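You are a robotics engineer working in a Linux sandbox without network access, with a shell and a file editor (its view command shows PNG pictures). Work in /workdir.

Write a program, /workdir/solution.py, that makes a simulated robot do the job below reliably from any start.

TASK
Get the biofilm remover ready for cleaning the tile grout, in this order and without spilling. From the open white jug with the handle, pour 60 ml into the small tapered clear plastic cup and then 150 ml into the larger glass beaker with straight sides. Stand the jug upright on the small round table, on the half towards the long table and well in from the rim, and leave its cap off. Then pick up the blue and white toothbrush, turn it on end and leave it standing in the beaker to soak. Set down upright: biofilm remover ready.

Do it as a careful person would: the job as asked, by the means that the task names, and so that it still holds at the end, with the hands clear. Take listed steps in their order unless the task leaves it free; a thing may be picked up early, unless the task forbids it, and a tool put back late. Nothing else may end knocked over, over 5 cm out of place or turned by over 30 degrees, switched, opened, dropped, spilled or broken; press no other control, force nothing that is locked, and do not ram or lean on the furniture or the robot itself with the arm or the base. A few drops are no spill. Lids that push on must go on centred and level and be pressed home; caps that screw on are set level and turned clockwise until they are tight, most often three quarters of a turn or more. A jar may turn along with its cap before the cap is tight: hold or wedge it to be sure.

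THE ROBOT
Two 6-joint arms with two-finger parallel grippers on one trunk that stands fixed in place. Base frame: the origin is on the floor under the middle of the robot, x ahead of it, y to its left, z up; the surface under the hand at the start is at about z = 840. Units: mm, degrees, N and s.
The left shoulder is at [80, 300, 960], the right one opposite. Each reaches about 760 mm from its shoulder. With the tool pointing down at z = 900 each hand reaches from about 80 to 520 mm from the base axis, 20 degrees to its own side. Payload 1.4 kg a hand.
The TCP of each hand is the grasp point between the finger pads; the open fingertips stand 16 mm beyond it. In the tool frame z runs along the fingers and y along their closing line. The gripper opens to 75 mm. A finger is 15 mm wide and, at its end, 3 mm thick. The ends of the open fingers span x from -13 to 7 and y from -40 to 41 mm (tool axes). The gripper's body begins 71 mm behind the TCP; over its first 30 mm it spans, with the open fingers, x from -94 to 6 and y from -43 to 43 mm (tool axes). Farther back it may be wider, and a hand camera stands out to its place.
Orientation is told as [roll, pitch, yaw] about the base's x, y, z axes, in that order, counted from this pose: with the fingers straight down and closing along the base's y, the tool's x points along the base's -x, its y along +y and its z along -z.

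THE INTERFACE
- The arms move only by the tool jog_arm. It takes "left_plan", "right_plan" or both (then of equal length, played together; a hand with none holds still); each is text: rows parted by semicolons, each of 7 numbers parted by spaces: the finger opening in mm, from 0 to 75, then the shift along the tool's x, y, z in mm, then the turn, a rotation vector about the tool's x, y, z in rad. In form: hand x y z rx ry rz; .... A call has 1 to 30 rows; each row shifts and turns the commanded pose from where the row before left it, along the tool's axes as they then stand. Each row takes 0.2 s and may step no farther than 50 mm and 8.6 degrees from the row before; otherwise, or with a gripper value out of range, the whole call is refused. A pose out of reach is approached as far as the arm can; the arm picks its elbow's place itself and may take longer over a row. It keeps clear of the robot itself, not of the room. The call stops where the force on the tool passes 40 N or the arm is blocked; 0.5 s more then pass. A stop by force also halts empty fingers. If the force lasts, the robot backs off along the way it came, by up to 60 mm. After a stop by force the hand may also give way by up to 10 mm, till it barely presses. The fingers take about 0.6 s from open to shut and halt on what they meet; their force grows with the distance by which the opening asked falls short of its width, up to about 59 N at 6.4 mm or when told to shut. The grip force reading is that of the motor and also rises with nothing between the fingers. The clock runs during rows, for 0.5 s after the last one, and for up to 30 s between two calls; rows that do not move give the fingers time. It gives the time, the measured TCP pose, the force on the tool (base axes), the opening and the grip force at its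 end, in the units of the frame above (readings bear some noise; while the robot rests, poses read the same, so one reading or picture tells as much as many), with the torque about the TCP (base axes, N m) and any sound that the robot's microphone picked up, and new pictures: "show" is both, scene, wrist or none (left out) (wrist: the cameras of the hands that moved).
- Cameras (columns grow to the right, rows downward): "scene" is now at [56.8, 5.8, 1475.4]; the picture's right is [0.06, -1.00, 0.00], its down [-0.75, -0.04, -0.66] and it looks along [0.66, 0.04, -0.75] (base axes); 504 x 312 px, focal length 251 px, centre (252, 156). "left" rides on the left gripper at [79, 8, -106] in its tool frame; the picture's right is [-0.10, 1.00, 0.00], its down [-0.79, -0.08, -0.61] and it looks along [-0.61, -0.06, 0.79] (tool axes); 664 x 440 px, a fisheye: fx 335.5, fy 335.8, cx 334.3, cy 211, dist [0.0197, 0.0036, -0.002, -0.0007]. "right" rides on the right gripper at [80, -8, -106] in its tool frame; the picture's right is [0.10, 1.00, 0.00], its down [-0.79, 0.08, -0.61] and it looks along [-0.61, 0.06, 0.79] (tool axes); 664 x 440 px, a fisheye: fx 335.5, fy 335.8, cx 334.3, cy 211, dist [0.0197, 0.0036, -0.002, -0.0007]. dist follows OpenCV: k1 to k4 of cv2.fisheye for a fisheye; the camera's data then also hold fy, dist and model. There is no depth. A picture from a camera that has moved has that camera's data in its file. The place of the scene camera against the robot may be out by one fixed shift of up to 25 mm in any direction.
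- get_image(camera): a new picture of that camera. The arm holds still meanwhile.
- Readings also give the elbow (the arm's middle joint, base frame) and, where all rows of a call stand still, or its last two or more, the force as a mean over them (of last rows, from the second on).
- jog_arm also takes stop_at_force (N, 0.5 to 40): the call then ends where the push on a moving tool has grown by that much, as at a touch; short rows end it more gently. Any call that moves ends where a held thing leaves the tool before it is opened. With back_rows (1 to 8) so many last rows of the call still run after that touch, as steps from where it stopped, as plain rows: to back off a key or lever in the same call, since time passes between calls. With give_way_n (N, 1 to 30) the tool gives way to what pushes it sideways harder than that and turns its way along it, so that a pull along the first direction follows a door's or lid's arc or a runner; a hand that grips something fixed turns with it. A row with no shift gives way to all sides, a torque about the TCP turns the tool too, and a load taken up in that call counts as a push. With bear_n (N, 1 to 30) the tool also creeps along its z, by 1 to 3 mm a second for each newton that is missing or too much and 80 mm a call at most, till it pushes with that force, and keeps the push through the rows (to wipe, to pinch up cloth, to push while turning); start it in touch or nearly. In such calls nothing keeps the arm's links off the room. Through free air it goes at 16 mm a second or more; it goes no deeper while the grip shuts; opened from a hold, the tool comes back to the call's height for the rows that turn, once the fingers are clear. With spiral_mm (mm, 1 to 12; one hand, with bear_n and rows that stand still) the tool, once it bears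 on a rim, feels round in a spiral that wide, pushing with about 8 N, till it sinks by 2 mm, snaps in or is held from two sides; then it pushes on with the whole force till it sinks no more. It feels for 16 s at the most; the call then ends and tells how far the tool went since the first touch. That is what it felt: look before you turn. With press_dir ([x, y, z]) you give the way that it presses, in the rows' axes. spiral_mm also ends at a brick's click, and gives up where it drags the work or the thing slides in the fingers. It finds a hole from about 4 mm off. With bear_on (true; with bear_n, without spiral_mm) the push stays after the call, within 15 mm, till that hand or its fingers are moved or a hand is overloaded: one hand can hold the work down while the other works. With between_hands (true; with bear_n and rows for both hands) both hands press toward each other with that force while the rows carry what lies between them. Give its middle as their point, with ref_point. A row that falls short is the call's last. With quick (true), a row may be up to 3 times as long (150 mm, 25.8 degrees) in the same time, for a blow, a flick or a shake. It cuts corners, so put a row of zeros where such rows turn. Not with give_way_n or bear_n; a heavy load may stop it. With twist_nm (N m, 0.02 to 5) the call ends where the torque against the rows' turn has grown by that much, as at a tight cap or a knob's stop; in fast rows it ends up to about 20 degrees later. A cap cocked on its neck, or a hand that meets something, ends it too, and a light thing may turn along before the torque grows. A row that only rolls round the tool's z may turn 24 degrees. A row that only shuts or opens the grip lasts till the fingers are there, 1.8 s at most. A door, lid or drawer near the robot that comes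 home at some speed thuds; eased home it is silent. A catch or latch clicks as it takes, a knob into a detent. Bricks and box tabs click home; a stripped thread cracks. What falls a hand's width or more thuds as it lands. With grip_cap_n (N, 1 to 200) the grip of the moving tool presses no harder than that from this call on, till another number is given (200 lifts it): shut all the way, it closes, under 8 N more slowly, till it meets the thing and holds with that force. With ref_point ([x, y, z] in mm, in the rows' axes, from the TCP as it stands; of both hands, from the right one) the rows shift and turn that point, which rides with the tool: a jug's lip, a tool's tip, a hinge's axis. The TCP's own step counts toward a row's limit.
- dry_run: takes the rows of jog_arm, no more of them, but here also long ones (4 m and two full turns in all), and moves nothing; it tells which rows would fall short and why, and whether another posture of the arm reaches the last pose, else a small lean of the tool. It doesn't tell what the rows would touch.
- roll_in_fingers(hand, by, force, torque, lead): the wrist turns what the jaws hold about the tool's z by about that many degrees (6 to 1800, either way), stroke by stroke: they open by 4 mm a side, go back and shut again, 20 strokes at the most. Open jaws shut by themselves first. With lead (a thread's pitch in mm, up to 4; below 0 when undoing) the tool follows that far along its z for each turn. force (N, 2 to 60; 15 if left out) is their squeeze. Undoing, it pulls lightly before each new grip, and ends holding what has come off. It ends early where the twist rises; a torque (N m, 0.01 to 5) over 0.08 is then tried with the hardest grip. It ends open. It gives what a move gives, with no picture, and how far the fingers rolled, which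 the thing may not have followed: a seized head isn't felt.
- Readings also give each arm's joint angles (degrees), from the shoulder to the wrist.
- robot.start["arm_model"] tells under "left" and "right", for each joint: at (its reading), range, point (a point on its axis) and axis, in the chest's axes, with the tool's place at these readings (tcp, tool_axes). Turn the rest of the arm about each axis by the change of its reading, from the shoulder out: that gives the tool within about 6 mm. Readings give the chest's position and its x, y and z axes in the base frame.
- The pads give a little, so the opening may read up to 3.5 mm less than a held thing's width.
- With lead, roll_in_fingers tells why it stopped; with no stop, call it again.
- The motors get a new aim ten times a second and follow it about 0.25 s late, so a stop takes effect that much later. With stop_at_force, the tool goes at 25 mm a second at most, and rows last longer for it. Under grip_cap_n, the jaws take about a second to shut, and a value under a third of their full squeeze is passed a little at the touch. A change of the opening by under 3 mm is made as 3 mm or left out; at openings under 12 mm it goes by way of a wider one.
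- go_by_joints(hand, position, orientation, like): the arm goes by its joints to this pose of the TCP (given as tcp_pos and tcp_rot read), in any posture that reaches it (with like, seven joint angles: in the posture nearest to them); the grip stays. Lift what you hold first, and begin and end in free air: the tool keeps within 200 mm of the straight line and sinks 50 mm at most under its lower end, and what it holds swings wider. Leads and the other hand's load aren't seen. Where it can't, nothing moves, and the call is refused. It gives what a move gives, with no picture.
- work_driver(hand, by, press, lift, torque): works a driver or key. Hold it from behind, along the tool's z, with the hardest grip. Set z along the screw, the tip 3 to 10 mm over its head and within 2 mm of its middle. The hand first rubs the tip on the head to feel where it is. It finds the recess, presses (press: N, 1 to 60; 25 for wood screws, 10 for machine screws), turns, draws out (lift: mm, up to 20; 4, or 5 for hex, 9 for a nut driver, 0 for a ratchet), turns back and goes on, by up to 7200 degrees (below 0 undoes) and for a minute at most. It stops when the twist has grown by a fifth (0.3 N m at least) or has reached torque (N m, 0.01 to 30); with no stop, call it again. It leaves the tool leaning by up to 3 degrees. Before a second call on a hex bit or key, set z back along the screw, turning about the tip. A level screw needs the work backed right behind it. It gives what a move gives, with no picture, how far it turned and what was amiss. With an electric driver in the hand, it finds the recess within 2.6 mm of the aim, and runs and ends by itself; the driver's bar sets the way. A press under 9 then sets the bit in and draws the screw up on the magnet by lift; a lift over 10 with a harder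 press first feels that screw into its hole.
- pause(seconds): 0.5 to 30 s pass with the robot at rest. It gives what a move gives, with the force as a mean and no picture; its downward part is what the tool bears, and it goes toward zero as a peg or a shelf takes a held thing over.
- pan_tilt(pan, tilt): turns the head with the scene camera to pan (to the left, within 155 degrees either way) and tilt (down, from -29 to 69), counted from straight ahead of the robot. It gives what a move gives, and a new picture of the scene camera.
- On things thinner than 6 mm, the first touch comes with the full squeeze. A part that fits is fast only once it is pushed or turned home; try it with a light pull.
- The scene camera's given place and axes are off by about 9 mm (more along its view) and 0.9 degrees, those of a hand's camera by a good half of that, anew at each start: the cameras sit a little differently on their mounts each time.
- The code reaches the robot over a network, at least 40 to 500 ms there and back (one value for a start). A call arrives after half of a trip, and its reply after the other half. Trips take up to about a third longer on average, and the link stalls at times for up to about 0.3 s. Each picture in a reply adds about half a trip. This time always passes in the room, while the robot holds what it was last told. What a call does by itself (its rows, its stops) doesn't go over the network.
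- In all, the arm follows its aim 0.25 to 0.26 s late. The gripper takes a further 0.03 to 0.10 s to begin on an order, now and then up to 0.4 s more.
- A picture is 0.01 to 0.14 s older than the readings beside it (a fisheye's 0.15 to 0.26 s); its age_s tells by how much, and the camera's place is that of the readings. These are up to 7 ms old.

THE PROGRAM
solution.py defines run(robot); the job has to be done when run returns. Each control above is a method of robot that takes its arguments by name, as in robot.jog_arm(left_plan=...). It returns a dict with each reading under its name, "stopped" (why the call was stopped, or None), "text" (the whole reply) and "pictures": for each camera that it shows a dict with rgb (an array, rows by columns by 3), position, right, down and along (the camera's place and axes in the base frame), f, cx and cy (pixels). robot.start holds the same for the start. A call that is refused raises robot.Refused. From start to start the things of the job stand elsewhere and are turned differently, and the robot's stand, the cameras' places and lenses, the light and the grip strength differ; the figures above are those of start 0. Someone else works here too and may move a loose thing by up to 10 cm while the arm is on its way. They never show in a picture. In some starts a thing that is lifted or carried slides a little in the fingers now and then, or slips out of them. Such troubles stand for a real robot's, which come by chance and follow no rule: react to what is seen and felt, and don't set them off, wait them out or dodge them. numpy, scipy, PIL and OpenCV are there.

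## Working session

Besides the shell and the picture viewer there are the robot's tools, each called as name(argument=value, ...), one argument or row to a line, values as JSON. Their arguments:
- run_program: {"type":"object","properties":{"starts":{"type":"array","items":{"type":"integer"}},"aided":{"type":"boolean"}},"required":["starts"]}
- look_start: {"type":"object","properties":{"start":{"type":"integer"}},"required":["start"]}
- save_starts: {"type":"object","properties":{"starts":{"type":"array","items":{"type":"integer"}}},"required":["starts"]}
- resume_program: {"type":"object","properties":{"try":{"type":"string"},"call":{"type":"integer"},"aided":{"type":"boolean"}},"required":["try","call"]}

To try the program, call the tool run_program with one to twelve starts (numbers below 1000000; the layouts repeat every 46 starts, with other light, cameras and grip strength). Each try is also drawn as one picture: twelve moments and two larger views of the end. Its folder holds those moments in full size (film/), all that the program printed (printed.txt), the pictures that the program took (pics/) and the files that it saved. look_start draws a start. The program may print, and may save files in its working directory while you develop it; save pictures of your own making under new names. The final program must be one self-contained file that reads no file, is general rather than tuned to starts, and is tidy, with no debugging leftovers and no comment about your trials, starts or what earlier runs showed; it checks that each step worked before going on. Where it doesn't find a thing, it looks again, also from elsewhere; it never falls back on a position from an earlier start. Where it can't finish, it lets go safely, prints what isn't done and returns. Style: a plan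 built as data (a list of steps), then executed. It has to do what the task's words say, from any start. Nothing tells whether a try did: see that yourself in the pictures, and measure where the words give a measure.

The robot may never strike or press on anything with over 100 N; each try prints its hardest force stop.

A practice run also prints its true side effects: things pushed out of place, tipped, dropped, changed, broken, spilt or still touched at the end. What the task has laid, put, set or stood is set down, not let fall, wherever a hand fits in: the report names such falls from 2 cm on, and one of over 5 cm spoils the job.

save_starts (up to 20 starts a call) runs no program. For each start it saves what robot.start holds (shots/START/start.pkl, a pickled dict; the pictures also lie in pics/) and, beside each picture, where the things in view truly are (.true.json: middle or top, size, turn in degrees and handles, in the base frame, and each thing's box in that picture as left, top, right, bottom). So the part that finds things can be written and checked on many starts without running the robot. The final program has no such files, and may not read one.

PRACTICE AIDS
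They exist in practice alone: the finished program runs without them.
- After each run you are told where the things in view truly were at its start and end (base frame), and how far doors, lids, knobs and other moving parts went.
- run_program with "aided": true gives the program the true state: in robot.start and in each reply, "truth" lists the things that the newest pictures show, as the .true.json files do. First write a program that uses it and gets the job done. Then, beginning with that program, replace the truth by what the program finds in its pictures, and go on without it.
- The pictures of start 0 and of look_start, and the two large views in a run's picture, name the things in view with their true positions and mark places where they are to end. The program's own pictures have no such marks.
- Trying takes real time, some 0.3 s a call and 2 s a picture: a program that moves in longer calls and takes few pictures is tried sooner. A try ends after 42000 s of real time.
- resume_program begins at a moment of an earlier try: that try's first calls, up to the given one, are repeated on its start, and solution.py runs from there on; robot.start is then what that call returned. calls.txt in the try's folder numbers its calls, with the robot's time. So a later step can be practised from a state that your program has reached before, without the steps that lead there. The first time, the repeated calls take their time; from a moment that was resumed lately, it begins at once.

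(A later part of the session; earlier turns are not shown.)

```bash
cd /workdir; cat src/g_job.py
```

```text
# ---------------------------------------------------------------- the job

class Dose:
    """A pour that is timed by the gauge. Pictures tell no time, so the robot's clock is reckoned on between moves."""
    ALLOWANCE = 1.03  # The stream weakens before the jug is tipped back, so the aim is a little high.

    def __init__(self, job, pour, gauge, amount):
        self.job, self.pour, self.gauge, self.amount, self.before = job, pour, gauge, amount, job.poured[pour.name]
        self.trip = self.epoch = 0.0
        job.right.wait(0.5)
        self.set_clock()
        gauge.zero([job.left.picture(0.0) for _ in range(3)], self.before, 1.25 * amount + 20)
        job.right.wait(0.5)
        self.trip = max(0.04, (job.right.time - 0.5 - self.now()) / 5.5)
        self.set_clock()
        self.flow = Flow(pour.onset + job.late - self.before / pour.ml_a_degree, pour.ml_a_degree, self.before,
                         self.now(), job.stance(pour.side).tilt)

    def set_clock(self):
        self.epoch = self.job.right.time + self.trip / 2 - time.process_time()

    def now(self):
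        return self.epoch + time.process_time()

    def sleep(self, seconds):
        time.sleep(max(seconds, 0.0))
        self.epoch += max(seconds, 0.0)

    def onset(self):
        return self.flow.likely(self.flow.onset) + self.before / self.pour.ml_a_degree

    def tip(self, tilt):
        """Tips the jug. A lip that stays high tells that the hand rests on something, so the pour goes on higher up."""
        goal = self.pour.at(tilt)
        self.job.bring(goal)
        self.set_clock()
        stance = self.job.stance(self.pour.side)
        self.flow.tipped(self.job.right.time, stance.tilt)
        if stance.lip[2] > goal.lip[2] + 14:
            self.pour.lip = self.pour.lip + 10 * UP

    def read(self, after):
        self.sleep(after)
        asked, view = self.now(), self.job.left.picture(0.0)
        self.epoch += 1.5 * self.trip
        self.flow.weigh(asked + self.trip / 2 - view.age, self.gauge.volumes, self.gauge.read(view))
        self.job.poured[self.pour.name] = self.flow.likely(self.flow.poured)

    def run(self):
        """Tips the jug until it runs well, watches the level rise and tips it back in time."""
        flow, trip, amount, looks = self.flow, self.trip, self.ALLOWANCE * self.amount, 2
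        for _ in range(50):
            poured, stream = flow.forecast(self.now() + trip / 2 + 0.35)
            short, wait = amount - poured, max(0.0, 0.3 - 1.5 * trip if looks else 0.45 - trip)
            if short < max(stream * (wait + 1.5 * trip + 0.2), 0.02 * amount):
                self.sleep(min(short / max(stream, 1.0), 2.0))
                break
            wanted = np.clip(short / (1.6 + 2 * trip), 6.0, 6.0 + amount / 7.5)
            tilt = min(flow.tilt_for(wanted, self.now() + 1.0), flow.tilt + 4, self.pour.onset + 16)
            if looks > (stream > 5) and tilt > flow.tilt + 0.9 and short > stream * (1.6 + 3 * trip):
                self.tip(tilt)
                looks = 0
            else:
                self.read(wait)
                looks += 1
        self.tip(flow.tilt - 10)
        for after in (0.8, 0.3, 0.3):
            self.read(after)


class Job:
    """The steps of the job, and what is known of the table and the things on it."""

    def __init__(self, robot):
        self.robot = robot
        self.left, self.right = Arm(robot, 'left'), Arm(robot, 'right')
        self.table, self.places = None, {}
        self.load, self.last_seen, self.side, self.brush_grip = None, None, 90.0, None
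        self.poured, self.late = {'cup': 0.0, 'beaker': 0.0}, 0.0

    # ------------------------------------------------------------ moving about and looking

    def posts(self, *without):
        posts = [post for name, pose in self.places.items() if name not in without for post in posts_of(name, pose)]
        if self.table is not None:
            posts += [(*place(self.table, [LONG_TABLE_EDGE + 230, y, 0])[:2], 160, 175) for y in range(500, 1200, 100)]
        return posts

    def in_the_way(self, arm):
        """Points on the other arm and on what it holds."""
        if arm is self.right:
            return self.left.cloud()
        clouds = [self.right.cloud()]
        if self.load:
            clouds.append(place(self.load.pose, JUG_CLOUD))
        if self.brush_grip is not None:
            clouds.append(place(self.held_brush(), BRUSH_CLOUD))
        return np.vstack(clouds)

    def travel(self, arm, goal):
        goal = within_reach(arm.hand, arm.as_read(goal), 4.0)
        for _ in range(3):
            if not arm.steer(plan_travel(arm, goal, self.posts(), self.in_the_way(arm))):
                raise Trouble('the %s arm met something on its way' % arm.hand)
            if all(gap(arm.read, goal) < [40, 10]):
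                return
            arm.jump(within_reach(arm.hand, arm.read, 10.0))
        raise Trouble('the %s arm does not get where it should' % arm.hand)

    def look(self, arm):
        """A view from a hand, set right by the planks and the known things, whose places it brings up to date."""
        arm.correct(blend(arm.pose, shifted(arm.read, arm.offset * [1, 1, 0]), 0.5))
        view = arm.picture()
        flat, value = register(view, self.table, self.places)
        arm.learn(view)
        if flat and value > 0.6:
            for name in [name for name in self.places if name != 'pail' and in_sight(view, name, self.places) > 0.6]:
                pose, value = nudge(view, THINGS[name], self.places[name], 6.0)
                if value > THINGS[name].sure and np.linalg.norm(pose[0] - self.places[name][0]) < 18:
                    self.places[name] = blend(self.places[name], pose, 0.6)
        if arm is self.right:
            self.shift_map(-arm.offset * [1, 1, 0], view)
        return view

    def shift_map(self, by, view):
        """Keeps the places in the terms of the right arm, which does the work."""
        self.table, view.pose = shifted(self.table, by), shifted(view.pose, by)
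        self.places = {name: shifted(pose, by) for name, pose in self.places.items()}
        for arm in (self.left, self.right):
            arm.offset = arm.offset + by

    def look_at(self, arm, target, azimuth, distance, slope):
        arm.opening = WIDE_OPEN
        self.travel(arm, plan_look(arm, target, azimuth, distance, slope, self.posts(), self.in_the_way(arm)))
        return self.look(arm)

    def find(self, name, views, radius=None):
        """Searches pictures for a thing, all over the small table or so far round its last place."""
        thing, old = THINGS[name], self.places.get(name)
        spots = place(self.table, block(*[(-half, half) for half in OVAL + 20], (0, 0), thing.step)[::2])
        taken = [(x, y, 0.85 * r + 0.7 * thing.posts[0][1], 1) for x, y, r, high in self.posts(name) if high > 30]
        spots = spots[(inside(self.table, spots) > -20) & ~within(spots + UP / 2, taken)]
        headings = [0] if thing.round else np.arange(0, 360, 12)
        if radius:
            spots = np.vstack([spots[np.linalg.norm(spots - old[0], axis=1) < radius], old[0]])
            headings = [0] if thing.round else heading_of(old) + np.arange(-48, 49, 12)
        pose = search(views, thing, spots, headings, thing.step)[0]
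        value = max(likeness(view, thing, pose[0][None], pose[1][None], 1.0, True)[0] for view in views)
        if radius:
            near, near_value = nudge(views[-1], thing, old, 5.0)
            if near_value > max(thing.sure, value * (0.8 if isinstance(thing, Vessel) else 1.0)):
                pose, value = near, near_value
        if value > thing.sure:
            self.places[name] = pose
        return value > thing.sure

    def see(self, name, azimuth, distance, slope):
        """Finds a thing again with the right hand's camera; from other sides, then from afar, if need be."""
        target = self.places[name][0] + THINGS[name].posts[0][2] / 2.5 * UP
        for aside, farther, radius in ((0, 0, 125), (-30, 70, 160), (25, 70, None)):
            if self.find(name, [self.look_at(self.right, target, azimuth + aside, distance + farther, slope)], radius):
                return
        self.survey()

    def survey(self):
        """Finds the small table and the things on it."""
        for arm in (self.left, self.right):
            arm.opening = WIDE_OPEN
            if self.table is None:
                arm.follow([shifted(arm.pose, [-50, 0, 130])])
            self.travel(arm, PARK[arm.hand])
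        for pan, tilt in ((-12, 42), (-24, 47), (2, 36)):
            scene = View(self.robot.pan_tilt(pan=pan, tilt=tilt)['pictures']['scene'])
            table, value = find_table(scene)
            if value > 0.7:
                break
        else:
            raise Trouble('the small table was not found')
        self.table, self.places, views = table, {}, []
        for name in ('pail', 'jug', 'brush', 'cap'):
            self.find(name, [scene])
        for arm, x, y, azimuth in SURVEY:
            arm = getattr(self, arm)
            views.append(self.look_at(arm, place(self.table, [x, y, 40]), azimuth, 370, 36))
            if len(views) > 1:
                self.travel(arm, PARK[arm.hand])
                scene.pose = match_level(scene, self.places)[0]
                missing = [name for name in THINGS if name not in self.places and not self.find(name, views + [scene])]
                if set(missing) <= {'cap'}:
                    return
        raise Trouble('the %s was not found' % missing[0])

    def close_look(self, point):
        """Sets the right arm's pose right against a point of the jug before it; False if the jug is not there."""
        arm, known = self.right, self.places['jug']
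        seen, value = locate([arm.picture()], THINGS['jug'], known, np.array(point), 12.0, (2.0, 2.0, 1.5))
        miss = place(seen, point) - place(known, point)
        if value < 0.4 or np.linalg.norm(miss) > 45 or abs(miss @ arm.pose[1][:, 1]) > 24:
            return False
        arm.correct(compose(compose(known, invert(seen)), arm.pose))
        return True

    # ------------------------------------------------------------ the jug

    def choose_grips(self):
        """The grips on the jug from which both vessels are poured into well, and all of them; the best first."""
        costs = []
        for grip in BODY_GRIPS:
            plans = [plan_pours(Site(self.places, grip), name, self.places[name][0]) for name in ('cup', 'beaker')]
            costs.append(sum(weight * (plan[0][0] if plan else 1000) for weight, plan in zip((1, 0.5), plans))
                         - 1.2 * grip[0][0] + 0.3 * grip[0][2])
        ranked = [BODY_GRIPS[k] for k in np.argsort(costs)]
        return ranked[:sum(cost < min(costs) + 8 for cost in costs)], ranked

    def see_jug(self):
        jug = self.places['jug']
        self.see('jug', radial(jug[0]) + np.clip(wrap(heading_of(jug) - radial(jug[0])), -30, 30), 310, 29)

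    def twist_jug(self, grip, way):
        """Takes the standing jug by its neck and turns it on the table."""
        arm, pose = self.right, compose(self.places['jug'], grip)
        arm.opening = NECK_OPENING
        self.travel(arm, backed(pose, 50))
        arm.settle(backed(pose, 50))
        if not self.close_look(NECK):
            return
        arm.shift([pose])
        arm.settle(pose)
        arm.grip(0, grip_cap_n=200)
        if 25 < arm.width < 42:
            held = compose(invert(self.places['jug']), arm.pose)
            arm.follow([shifted(compose(jug, held), -3 * UP) for jug in way[1:]], 12)
            self.places['jug'] = flat_on_table(compose(arm.pose, invert(held)))
            arm.follow([arm.pose])
        arm.grip(NECK_OPENING + 6)
        arm.follow([backed(arm.pose, 50)], 15)

    def grasp_jug(self, grip):
        arm, (far, near, goal) = self.right, approach(self.places['jug'], grip)
        self.travel(arm, far)
        for pose in (far, near):
            arm.shift([pose])
            arm.settle(pose)
            if not self.close_look([-63.5, 0, 115]):
                return False
        arm.settle(near, 1.5)
        arm.shift([goal])
        arm.grip(0, grip_cap_n=200)
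        self.load = Load(arm, grip)
        if not (56 < arm.width < 66 and self.see_load() and self.load.grip[0][0] > grip[0][0] - 9):
            self.leave_jug()
        return self.load is not None

    def see_load(self, view=None):
        """Looks how the jug sits in the hand; False if it cannot be told or has slid too far."""
        load, view, jug = self.load, view or self.right.picture(0.2, fingers=False), THINGS['jug']
        seen, value = locate([view], jug, load.pose, load.grip[0], (7, 3, 8), (1.5, 4, 0.5))
        if value < 0.85 * load.clear:
            wider = locate([view], jug, load.pose, load.grip[0], (14, 4, 20), (2, 10, 0.5))
            seen, value = max((seen, value), wider, key=lambda one: one[1])
        if value < 0.45:
            return False
        load.grip, load.clear = compose(invert(seen), self.right.pose), value
        return load.grip[0][0] > -36 and load.grip[0][2] < 152

    def leave_jug(self):
        arm = self.right
        arm.grip(WIDE_OPEN)
        back = -unit(arm.pose[1][:, 2] * [1, 1, 0])
        start, self.load = shifted(arm.pose, arm.command[0] - arm.read[0]), None
        arm.follow([shifted(start, 80 * back + 4 * UP), shifted(start, 105 * back + 30 * UP)], 15)

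    def take_jug(self):
        if self.load:
            return
        grips = None
        for _ in range(9):
            self.see_jug()
            good, ranked = grips = grips or self.choose_grips()
            jug, posts = self.places['jug'], self.posts('jug')
            handy = [grip for grip in good if can_take(jug, grip, posts)]
            stroke = None if handy else plan_twist(jug, good[0], posts, self.table)
            handy += [grip for grip in ranked if can_take(jug, grip, posts, 3.0)]
            if stroke:
                self.twist_jug(*stroke)
            elif not handy:
                raise Trouble('the jug is out of reach')
            elif self.grasp_jug(handy[0]):
                self.carry([upright(shifted(self.places.pop('jug'), 38 * UP), 90)])
                return
        raise Trouble('the jug could not be picked up')

    def carry(self, way, wary=True):
        for stance in way:
            self.bring(stance)
            if not self.see_load() and wary:
                raise Trouble('the jug does not sit well in the hand')

    def bring(self, stance):
        self.last_seen = self.load.pose
        if not self.load.move(stance.pose()):
            raise Trouble('the jug met something on its way')

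    def stance(self, side):
        """The held jug's stance, taken as tipping to a side."""
        lip, rot = place(self.load.pose, lip_on_jug(side)), self.load.pose[1]
        axis = rot @ towards(side + 90)
        return Stance(lip, wrap(bearing(axis) - 90 - side), side, math.degrees(math.acos(min(1.0, rot[2, 2]))))
< truncated lines 311-376 >
...                          for stance in pour.stances() + way]))
            if max(np.linalg.norm(self.places[one][0] - known[one][0]) for one in ('cup', 'beaker')) < 12:
                site, spot = Site(self.places, self.load.grip), pour.spot + self.places[name][0] - known[name][0]
                return Pour(site, name, spot, pour.heading, pour.side), way, Gauge(view, THINGS[name], self.places[name])
        raise Trouble('the %s does not stay in its place' % name)

    def aim_lip(self, pour, gauge, way):
        """Brings the jug's lip over a vessel in stages, each set right by sight; False if the vessel has left its place."""
        self.carry(way[:-1])
        last = pour.at(pour.onset + self.late - 10)
        for stance, doubt in ((way[-1], 12.0), (pour.poised(), 6.0), (last, 5.0)):
            for times in (1.0, 1.5):
                self.bring(stance)
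                own, watch = self.right.picture(0.2, fingers=False), self.left.picture(0.0)
                if not self.see_load(own):
                    raise Trouble('the jug does not sit well in the hand')
                if gauge.is_gone(watch):
                    return False
                if self.sight_lip(pour, own, watch, times * doubt) or stance is last:
                    break
            else:
                raise Trouble('the jug is not seen over the ' + pour.name)
        return True

    def sight_lip(self, pour, own, watch, doubt):
        """Corrects the jug's pose by where both hands' cameras see it against the vessel; False if neither does."""
        arm, vessel, known, sightings = self.right, THINGS[pour.name], self.places[pour.name], []
        jug, lip, middle = self.load.pose, lip_on_jug(pour.side), 0.7 * vessel.height * UP
        for spread, lean, along in ((doubt, 2.0, 10.0), (2 * doubt, 3.5, 30.0)):
            seen, value = locate([watch], THINGS['jug'], jug, lip, spread, lean)
            if value > 0.38:
                sightings.append((place(seen, lip) - place(jug, lip), place(jug, lip) - watch.pose[0], 2.0, along))
                break
        rot = blend(jug, seen, 0.6 * (value > 0.38))[1]
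        own.cover('right', arm.width)
        own.blind(own.project(place(jug, JUG_BODY)))
        seen, value = locate([own], vessel, known, middle, doubt, 1.0)
        if value > 0.25 and Glimpse(own, vessel, seen).share > 0.3:
            sightings.append((place(known, middle) - place(seen, middle), place(known, middle) - own.pose[0], 3.5, 20.0))
        arm.correct(compose((place(jug, lip) + fuse(sightings, doubt) - rot @ lip, rot), self.load.grip))
        return bool(sightings)

    def dose(self, pour, gauge, amount):
        """Pours into a vessel, and tops up if that leaves it short."""
        dose = Dose(self, pour, gauge, amount)
        for _ in range(3):
            dose.run()
            if self.poured[pour.name] > 0.93 * amount:
                break
        self.late = 0.7 * (dose.onset() - pour.onset)

    def pour(self, name, amount):
        for _ in range(3):
            if self.poured[name] > 0.85 * amount:
                return
            self.take_jug()
            pour, way, gauge = self.prepare(name)
            self.side = pour.side
            if self.aim_lip(pour, gauge, way):
                self.dose(pour, gauge, amount)
            self.carry([pour.poised()], False)
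            self.straighten(pour.poised())
        if self.poured[name] < 0.85 * amount:
            raise Trouble('too little has run into the ' + name)

    def stand_jug(self):
        barred = []
        for _ in range(5):
            self.take_jug()
            self.travel(self.left, PARK['left'])
            site = Site(self.places, self.load.grip)
            spots = zip(range(12), plan_stand(site.grip, self.posts(), self.table, self.places['brush'], barred))
            plans = ((jug, site.carry(self.stance(90), upright(jug, 90))) for _, jug in spots)
            jug, way = next((plan for plan in plans if plan[1]), (None, None))
            if jug is None:
                raise Trouble('there is no place to stand the jug')
            self.carry(way, False)
            if not self.lower_jug(jug) and len(barred) < 2:
                barred.append(jug[0])
                continue
            self.release_jug(jug)
            self.see_jug()
            foot = self.places['jug'][0]
            if place(invert(self.table), foot)[0] > -45 and inside(self.table, foot) > 75:
                return
        raise Trouble('the jug does not stand where it should')

    def lower_jug(self, jug):
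        """Lowers the jug onto the table; False if it comes to rest on something else."""
        for high in (30, 12, -8):
            self.last_seen = self.load.pose
            self.load.move(shifted(jug, high * UP))
        return self.load.pose[0][2] < TABLE + 35

    def release_jug(self, jug):
        """Lets the table take the jug's weight, and lets go."""
        for high, borne in ((-3, 0.5), (0, 0.0)):
            self.load.move(shifted(jug, high * UP), borne)
        self.right.jump(self.right.read)
        self.places['jug'] = flat_on_table(self.load.pose)
        self.leave_jug()

    # ------------------------------------------------------------ the toothbrush

    def held_brush(self):
        return compose(self.right.pose, invert(self.brush_grip))

    def aim_at_brush(self, point, most):
        """Sets the toothbrush's place right by a look from just above a point of it; False if that is off by too much.

        The camera looks along the toothbrush, so the picture tells little about how far away it is.
        """
        known, view = place(self.places['brush'], point), self.right.picture()
        if not self.find('brush', [view], 40):
            return False
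        seen = self.places['brush']
        miss = fuse([(place(seen, point) - known, known - view.pose[0], 2.0, 22.0)], 12.0)
        self.places['brush'] = on_table(known + miss - seen[1] @ point), seen[1]
        return np.linalg.norm(miss) < most

    def grasp_brush(self, grip, most):
        arm = self.right
        arm.opening = BRUSH_OPENING
        above = shifted(compose(self.places['brush'], grip), 45 * UP)
        self.travel(arm, above)
        arm.settle(above)
        if not self.aim_at_brush(grip[0] * [1, 0, 0], most):
            return False
        pose = compose(self.places['brush'], grip)
        arm.shift([shifted(pose, 12 * UP)])
        arm.settle(shifted(pose, 12 * UP))
        arm.shift([shifted(pose, -14 * UP)], 6)
        arm.grip(0, grip_cap_n=25)
        held = compose(invert(self.places['brush']), arm.pose)
        self.brush_grip = (np.array([held[0][0], grip[0][1], grip[0][2]]), grip[1])
        away = 12 * unit((pose[0] - self.places['beaker'][0]) * [1, 1, 0])
        arm.follow([shifted(pose, 10 * UP + away / 2), shifted(pose, BRUSH_HOVER * UP + away)], 12)
        if 7 < arm.width < 22:
            del self.places['brush']
            return True
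        self.brush_grip = None
        arm.grip(BRUSH_OPENING)
        return False

    def carry_brush(self, goal):
        if not self.right.follow(plan_brush_way(self.right.pose, goal, self.brush_grip, self.posts(), self.left.cloud(), self.table)):
            raise Trouble('the toothbrush met something on its way')

    def lay_brush(self):
        """Lays the toothbrush where it can be taken with an upending grip."""
        spot = plan_relay(self.held_brush(), self.brush_grip, self.posts(), self.table)
        self.carry_brush(shifted(compose(spot, self.brush_grip), BRUSH_HOVER * UP))
        self.lower_brush()

    def lower_brush(self):
        """Sets the toothbrush down under where it is."""
        arm, brush = self.right, self.held_brush()
        pose = shifted(arm.pose, (TABLE + 5 - place(brush, BRUSH_CLOUD)[:, 2].min()) * UP)
        arm.follow([shifted(pose, -8 * UP)], 8)
        self.places['brush'], self.brush_grip = flat_on_table(brush), None
        arm.grip(BRUSH_OPENING)
        arm.follow([shifted(pose, 50 * UP)], 12)

    def take_brush(self):
        if self.brush_grip is not None:
            return
        for most in range(24, 60, 6):
            self.see('brush', radial(self.places['brush'][0]), 260, 48)
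            brush, posts = self.places['brush'], self.posts('brush')
            if (grip := first_grip(brush, UPENDING_GRIPS, posts, 8)) is not None:
                if self.grasp_brush(grip, most):
                    return
            elif (grip := first_grip(brush, MOVING_GRIPS, posts, 10)) is not None:
                if self.grasp_brush(grip, most):
                    self.lay_brush()
            elif first_grip(brush, UPENDING_GRIPS + MOVING_GRIPS, self.posts('brush', 'jug'), 10) is not None:
                self.stand_jug()
            else:
                raise Trouble('the toothbrush is out of reach')
        raise Trouble('the toothbrush could not be picked up')

    def sight_brush(self, views):
        """Corrects the right arm's pose by where pictures from two sides show the held toothbrush."""
        if not 7 < self.right.width < 22:
            raise Dropped()
        brush = self.held_brush()
        seen, value = locate(views, HeldBrush(), brush, np.zeros(3), 13.0, 3.0)
        if value > HeldBrush.sure:
            self.right.correct(compose(seen, self.brush_grip))

    def poise_brush(self):
        """Holds the toothbrush head down over the beaker; returns the azimuth along which the hand points."""
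        for _ in range(3):
            beaker = self.places['beaker'][0]
            azimuth = plan_dip(beaker, self.brush_grip, self.posts())
            pose = compose(dipped(beaker, azimuth, 128), self.brush_grip)
            busy = np.vstack([arm_cloud('right', shifted(pose, -low * UP - back * towards(azimuth)))
                              for low in (0, 125) for back in (0, 95)])
            sides = azimuth + 143, azimuth + 78
            self.watch('beaker', busy, sides[0], 300)
            if np.linalg.norm(self.places['beaker'][0] - beaker) < 15:
                self.carry_brush(shifted(pose, 12 * UP))
                self.right.follow([pose], 15)
                self.right.settle(pose)
                views = [self.watch('beaker', busy, side, 300) for side in sides]
            if np.linalg.norm(self.places['beaker'][0] - beaker) < 15:
                self.sight_brush(views)
                return azimuth
        raise Trouble('the beaker does not stay in its place')

    def brush_stands(self):
        """Whether the left hand's camera sees the toothbrush's blue grip over the beaker."""
        view, beaker = self.left.picture(), self.places['beaker'][0]
        poses = [head_down(beaker - out * towards(azimuth) + 3 * UP, azimuth, lean)
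                 for azimuth in range(0, 360, 6) for out, lean in ((28, 32), (14, 25), (0, 18))]
        grips = np.array([place(pose, along_brush(-66, -20, 4)) for pose in poses])
        return lookup(blur(view.field('blue'), 2.5), view.project(grips)).mean(1).max() > 0.25

    def soak_brush(self):
        self.take_brush()
        arm, grip, azimuth = self.right, self.brush_grip, self.poise_brush()
        high, low, lowest, leaning = (compose(dipped(self.places['beaker'][0], azimuth, *dip), grip)
                                      for dip in ((114, 0), (50, 0), (12, 2), (1, 8)))
        for pose in (high, low):
            arm.shift([pose])
            arm.settle(pose)
        arm.shift([lowest, leaning], 8)
        self.brush_grip = None
        arm.grip(BRUSH_OPENING + 12)
        arm.shift([shifted(leaning, up * UP - back * towards(azimuth)) for back, up in ((10, 14), (95, 20))])
        if not self.brush_stands():
            raise Trouble('the toothbrush does not stand in the beaker')

    # ------------------------------------------------------------ the end, and setbacks

    def park(self):
        for arm in (self.right, self.left):
            self.travel(arm, PARK[arm.hand])

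    def let_go(self):
        """Takes the hand away from what has slipped out of it."""
        arm = self.right
        arm.wait(1.0)
        arm.command = arm.read
        if self.load:
            self.places['jug'] = (on_table(place(self.last_seen, JUG_MASS_CENTRE)), rz(heading_of(self.last_seen)))
            arm.grip(WIDE_OPEN)
            arm.follow([shifted(arm.pose, 20 * UP - 100 * unit(arm.pose[1][:, 2] * [1, 1, 0]))], 15)
        self.load, self.brush_grip = None, None

    def put_down(self):
        """Sets down whatever the right hand holds: in a free place, or else where it is."""
        try:
            if self.load:
                if self.stance(self.side).tilt > 15:
                    self.straighten(self.stance(self.side))
                self.stand_jug()
            elif self.brush_grip is not None:
                self.lay_brush()
        except Dropped:
            self.let_go()
        except Trouble:
            if self.load:
                jug = beside(self.stance(self.side)).pose()
                self.lower_jug(jug)
                self.release_jug(jug)
            elif self.brush_grip is not None:
                self.lower_brush()

    def attempt(self, step, arguments):
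        """Does a step; after a slip or other trouble it frees the hand, looks over the table and tries again."""
        troubles = 0
        for retry in range(6):
            try:
                if retry:
                    self.survey()
                return step(self, *arguments)
            except Dropped:
                self.let_go()
            except Trouble:
                troubles += 1
                self.put_down()
                if troubles > 2:
                    raise
        raise Trouble('things keep slipping from the hand')


# Views of the small table: the hand, the point of the table that it looks at and the azimuth it looks along.
SURVEY = [('left', 60, 110, -60), ('left', 60, 110, -25), ('right', 0, 0, 25), ('left', 0, 0, -45), ('right', 0, 0, 55)]

PLAN = [
    ('look over the table', Job.survey, ()),
    ('pick up the jug', Job.take_jug, ()),
    ('pour 60 ml into the cup', Job.pour, ('cup', 60.0)),
    ('pour 150 ml into the beaker', Job.pour, ('beaker', 150.0)),
    ('stand the jug on the small table', Job.stand_jug, ()),
    ('pick up the toothbrush', Job.take_brush, ()),
    ('stand the toothbrush in the beaker', Job.soak_brush, ()),
    ('take the hands clear', Job.park, ()),
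]


def run(robot):
    job = Job(robot)
    for index, (words, step, arguments) in enumerate(PLAN):
        try:
            job.attempt(step, arguments)
        except (Trouble, Dropped, robot.Refused) as trouble:
            print('Stopped: %s. Not done: %s.' % (trouble, '; '.join(words for words, _, _ in PLAN[index:])))
            with contextlib.suppress(Trouble, Dropped, robot.Refused):
                job.put_down()
                job.park()
            return
    print('Biofilm remover ready: about %(cup).0f ml in the cup, %(beaker).0f ml in the beaker.' % job.poured)
```

```bash
cd /workdir; sed -n 308,380p src/g_job.py; cat src/f_arm.py
```

```text
        lip, rot = place(self.load.pose, lip_on_jug(side)), self.load.pose[1]
        axis = rot @ towards(side + 90)
        return Stance(lip, wrap(bearing(axis) - 90 - side), side, math.degrees(math.acos(min(1.0, rot[2, 2]))))

    def straighten(self, stance):
        """Draws the tilted jug back from a vessel and brings it upright."""
        site, ahead, goals = Site(self.places, self.load.grip), radial(stance.lip), [beside(stance)]
        for back in (130, 180, 80, 230):
            for swing in (0, -12, 12):
                lip = ARM_BASE['right'] + rz(swing) @ (stance.lip - back * towards(ahead) - ARM_BASE['right'])
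                goals.append(Stance(lip, 0.5 * (stance.heading + ahead), stance.side, 0.0))
        for goal in goals:
            way = site.carry(stance, goal)
            if way:
                return self.carry(way, False)
        raise Trouble('there is no way back from the pour')

    def way_to(self, site, stance):
        """Stances that take the jug to a tilted one, upright for as long as there is room."""
        start = self.stance(stance.side)
        legs = [site.carry(start, beside(stance)), site.carry(beside(stance), stance)]
        if all(legs):
            return legs[0][:-1] + [max(legs[0][-1], legs[1][0], key=lambda s: s.lip[2])] + legs[1][1:]
        return site.carry(start, stance)

    def misses(self, view, name, least):
        """Whether a picture that should show a vessel in its place does not."""
        glimpse = Glimpse(view, THINGS[name], self.places[name])
        return (glimpse.share > 0.4 and in_sight(view, name, self.places) > 0.6
                and nudge(view, glimpse, self.places[name], 5.0)[1] < least)

    def find_vessels(self, names):
        """Looks from higher up, and from two sides, for vessels that have left their places; gives those it finds."""
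        target = self.places[names[0]][0] + 30 * UP
        views = [self.look_at(self.left, target, azimuth, 340, 38) for azimuth in (-25, -55)]
        return [name for name in names if self.find(name, views, 125) or self.find(name, views)]

    def watch(self, name, busy, side=None, nearest=200):
        """A view into a vessel from the left hand, which keeps clear of the busy points and is set right by it."""
        arm, vessel, other = self.left, THINGS[name], 'cup' if name == 'beaker' else 'beaker'
        busy = np.vstack([busy, self.in_the_way(arm)])
        for least, other_least in ((0.25, 0.13 if self.load else -1.0), (0.22, -1.0), (0.18, -1.0), (0.18, -1.0)):
            post = posts_of(name, self.places[name])[0]
            self.travel(arm, plan_watch(arm, post, busy, self.posts(), side, nearest))
            arm.wait(0.6)
            view = self.look(arm)
            known = self.places[name]
            missed = [one for one, bar in ((name, least), (other, other_least)) if self.misses(view, one, bar)]
            if missed:
                if name not in self.find_vessels(missed) and name in missed:
                    raise Trouble('the %s was not found again' % name)
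            elif Glimpse(view, vessel, known).share > 0.9 and lookup(view.open, view.project(known[0])) > 0.5:
                seen = locate([view], vessel, known, vessel.height / 2 * UP, 3.0, 0.5)[0]
                view.pose = compose(compose(known, invert(seen)), view.pose)
                arm.correct(compose(view.pose, invert(arm.mount)))
                return view
        raise Trouble('the left hand does not get to see into the ' + name)

    def prepare(self, name):
        """Plans a pour and the way to it, and sets the left hand to watch it."""
        for _ in range(3):
            site, known = Site(self.places, self.load.grip), dict(self.places)
            plans = ((pour, self.way_to(site, pour.poised())) for _, pour in plan_pours(site, name, known[name][0])[:20])
            pour, way = next((plan for plan in plans if plan[1]), (None, None))
            if pour is None:
                raise Trouble('there is no way to pour into the ' + name)
            view = self.watch(name, np.vstack([np.vstack([place(stance.pose(), JUG_CLOUD),
                                                          arm_cloud('right', compose(stance.pose(), site.grip))])
                                               for stance in pour.stances() + way]))
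            if max(np.linalg.norm(self.places[one][0] - known[one][0]) for one in ('cup', 'beaker')) < 12:
                site, spot = Site(self.places, self.load.grip), pour.spot + self.places[name][0] - known[name][0]
                return Pour(site, name, spot, pour.heading, pour.side), way, Gauge(view, THINGS[name], self.places[name])
        raise Trouble('the %s does not stay in its place' % name)


# ---------------------------------------------------------------- the arms

class Dropped(Exception):
    """What the hand held has left it."""


class Arm:
    """One arm. `read` is the tool's pose as the motors tell it, `pose` the same corrected by the cameras."""

    def __init__(self, robot, hand):
        self.robot, self.hand = robot, hand
        self.note(robot.start)
        self.command, self.opening = self.read, WIDE_OPEN
        self.offset, self.twist = np.zeros(3), np.eye(3)
        self.mount = compose(invert(self.read), View(robot.start['pictures'][hand]).pose)

    def note(self, reply):
        self.read = np.array(reply[self.hand + '_tcp_pos'], float), from_angles(*reply[self.hand + '_tcp_rot'])
        self.width, self.squeeze = reply[self.hand + '_width'], reply[self.hand + '_finger_force']
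        self.time = reply['time_s']
        return reply

    @property
    def pose(self):
        return self.as_true(self.read)

    def as_true(self, pose):
        return pose[0] + self.offset, pose[1] @ self.twist

    def as_read(self, pose):
        return pose[0] - self.offset, pose[1] @ self.twist.T

    def cloud(self):
        return arm_cloud(self.hand, self.pose)

    def picture(self, rest=0.4, fingers=True):
        """A view from the hand once it has rested, blind where its own gripper is, or only the gripper's body."""
        time.sleep(rest)
        view = View(self.robot.get_image(camera=self.hand)['pictures'][self.hand])
        view.cover(self.hand, self.width if fingers else 160)
        self.read = compose(view.pose, invert(self.mount))
        view.pose, view.pivot = compose(self.pose, self.mount), self.pose[0]
        return view

    def correct(self, pose):
        self.offset, self.twist = pose[0] - self.read[0], self.read[1].T @ pose[1]

    def learn(self, view):
        """Takes over what a corrected picture tells about the tool's true pose."""
        self.correct(compose(view.pose, invert(self.mount)))
        self.offset[2] *= 0.6

    def play(self, commands, **options):
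        """Sends commanded poses as rows; False if the arm was stopped on the way.

        Rows count from the last command, so where the arm falls short, it is told anew where it is.
        """
        for first in range(0, len(commands), 30):
            rows = []
            for pose in commands[first:first + 30]:
                shift, rot = compose(invert(self.command), pose)
                rows.append('%.1f %.3f %.3f %.3f %.5f %.5f %.5f' % (self.opening, *shift, *np.radians(turn_of(rot))))
                self.command = pose
            reply = self.note(self.robot.jog_arm(**{self.hand + '_plan': ';'.join(rows)}, **options))
            if reply['stopped']:
                self.command = self.read
                if 'held thing left' in reply['stopped']:
                    raise Dropped()
                return False
            if any('out of reach' in key for key in reply):
                self.command = self.read
                return self.jump(within_reach(self.hand, self.read, 3.0))
        return True

    def steer(self, goals, step=36.0):
        """Commands poses in the motors' terms, by straight steps; False if the arm was stopped."""
        commands, last = [], self.command
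        for goal in (within_reach(self.hand, goal, 1.0) for goal in goals):
            count = int(max(gap(last, goal) / [1.3 * step, 8])) + 1
            commands += [blend(last, goal, (k + 1) / count) for k in range(count)]
            last = goal
        return self.play(commands)

    def follow(self, poses, step=36.0):
        return self.steer(map(self.as_read, poses), step)

    def settle(self, pose, within=2.5):
        """Makes up for the way in which the soft joints leave the tool off a pose."""
        for _ in range(2):
            goal = self.as_read(pose)
            miss, askew = goal[0] - self.read[0], turn_of(goal[1] @ self.read[1].T)
            if np.linalg.norm(miss) < within or np.linalg.norm(miss) > 30 or np.linalg.norm(askew) > 7:
                return
            self.steer([(self.command[0] + 0.9 * miss, turn(0.7 * askew) @ self.command[1])])

    def shift(self, poses, step=12.0):
        """Like follow, but keeps the allowance that the command has over the tool's present pose."""
        extra = self.command[0] - self.read[0]
        return self.follow([shifted(pose, extra) for pose in poses], step)

    def grip(self, opening, **options):
        self.opening = opening
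        self.play([self.command] * 3, **options)

    def jump(self, command, splits=3):
        """Goes by the joints, which a heavy load does not hinder; in halves where the whole way is refused."""
        try:
            reply = self.note(self.robot.go_by_joints(hand=self.hand, position=command[0].tolist(),
                                                      orientation=angles_of(command[1])))
        except self.robot.Refused:
            if not splits:
                return False
            halfway = chain(self.hand, (joints(self.hand, self.command)[0] + joints(self.hand, command)[0]) / 2)[0]
            return self.jump(halfway, splits - 1) and self.jump(command, splits - 1)
        self.command = self.read if reply['stopped'] else command
        return not reply['stopped']

    def wait(self, seconds):
        self.note(self.robot.pause(seconds=float(np.clip(seconds, 0.5, 30))))


class Load:
    """The jug in the right hand. The joints sag under it and stick, and are commanded so as to allow for both."""
    STICKING, MOST_TRAIL = np.array([0.25, 0.7, 0.35, 0.6, 0.3, 0.3]), np.array([1.2, 2.0, 1.5, 3.5, 2.5, 3.5])

    def __init__(self, arm, grip):
        self.arm, self.grip, self.weight, self.borne, self.clear = arm, grip, 9.0, 0.0, 0.7
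        self.trail = np.array([self.STICKING, -self.STICKING])

    @property
    def pose(self):
        return compose(self.arm.pose, invert(self.grip))

    def sag(self, q):
        return self.weight * give('right', q, place(invert(self.grip), JUG_MASS_CENTRE))

    def check(self):
        if self.arm.width < 45 or self.arm.squeeze < 10:
            raise Dropped()

    def move(self, jug, borne=1.0):
        """Brings the jug to a pose, with the arm bearing a share of its weight; in short legs, as long ones make it swing."""
        start, goal = (joints('right', pose)[0] for pose in (self.arm.read, self.arm.as_read(compose(jug, self.grip))))
        legs = int(np.abs(goal - start)[1:4].max() / 20) + 1
        return all(self.turn_joints(q, borne) for q in np.linspace(start, goal, legs + 1)[1:])

    def turn_joints(self, goal, borne):
        now, last = (joints('right', pose)[0] for pose in (self.arm.read, self.arm.command))
        rising, moving = (goal > now).astype(int), np.abs(goal - now) > 0.2
        each = np.arange(6)
        slack = np.where(moving, self.trail[rising, each], now - last - self.borne * self.sag(now))
        command = np.clip(goal - borne * self.sag(goal) - slack * (borne == 1), JOINT_LOW, JOINT_HIGH)
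        arrived = self.arm.jump(chain('right', command)[0])
        self.check()
        self.borne, then = borne, joints('right', self.arm.read)[0]
        if arrived and borne == 1:
            change = np.where(moving, then - command - self.sag(then) - slack, 0.0)
            self.trail += 0.45 * change
            self.trail[rising, each] += 0.25 * change
            self.trail = np.clip(self.trail, -self.MOST_TRAIL, self.MOST_TRAIL)
        return arrived
```

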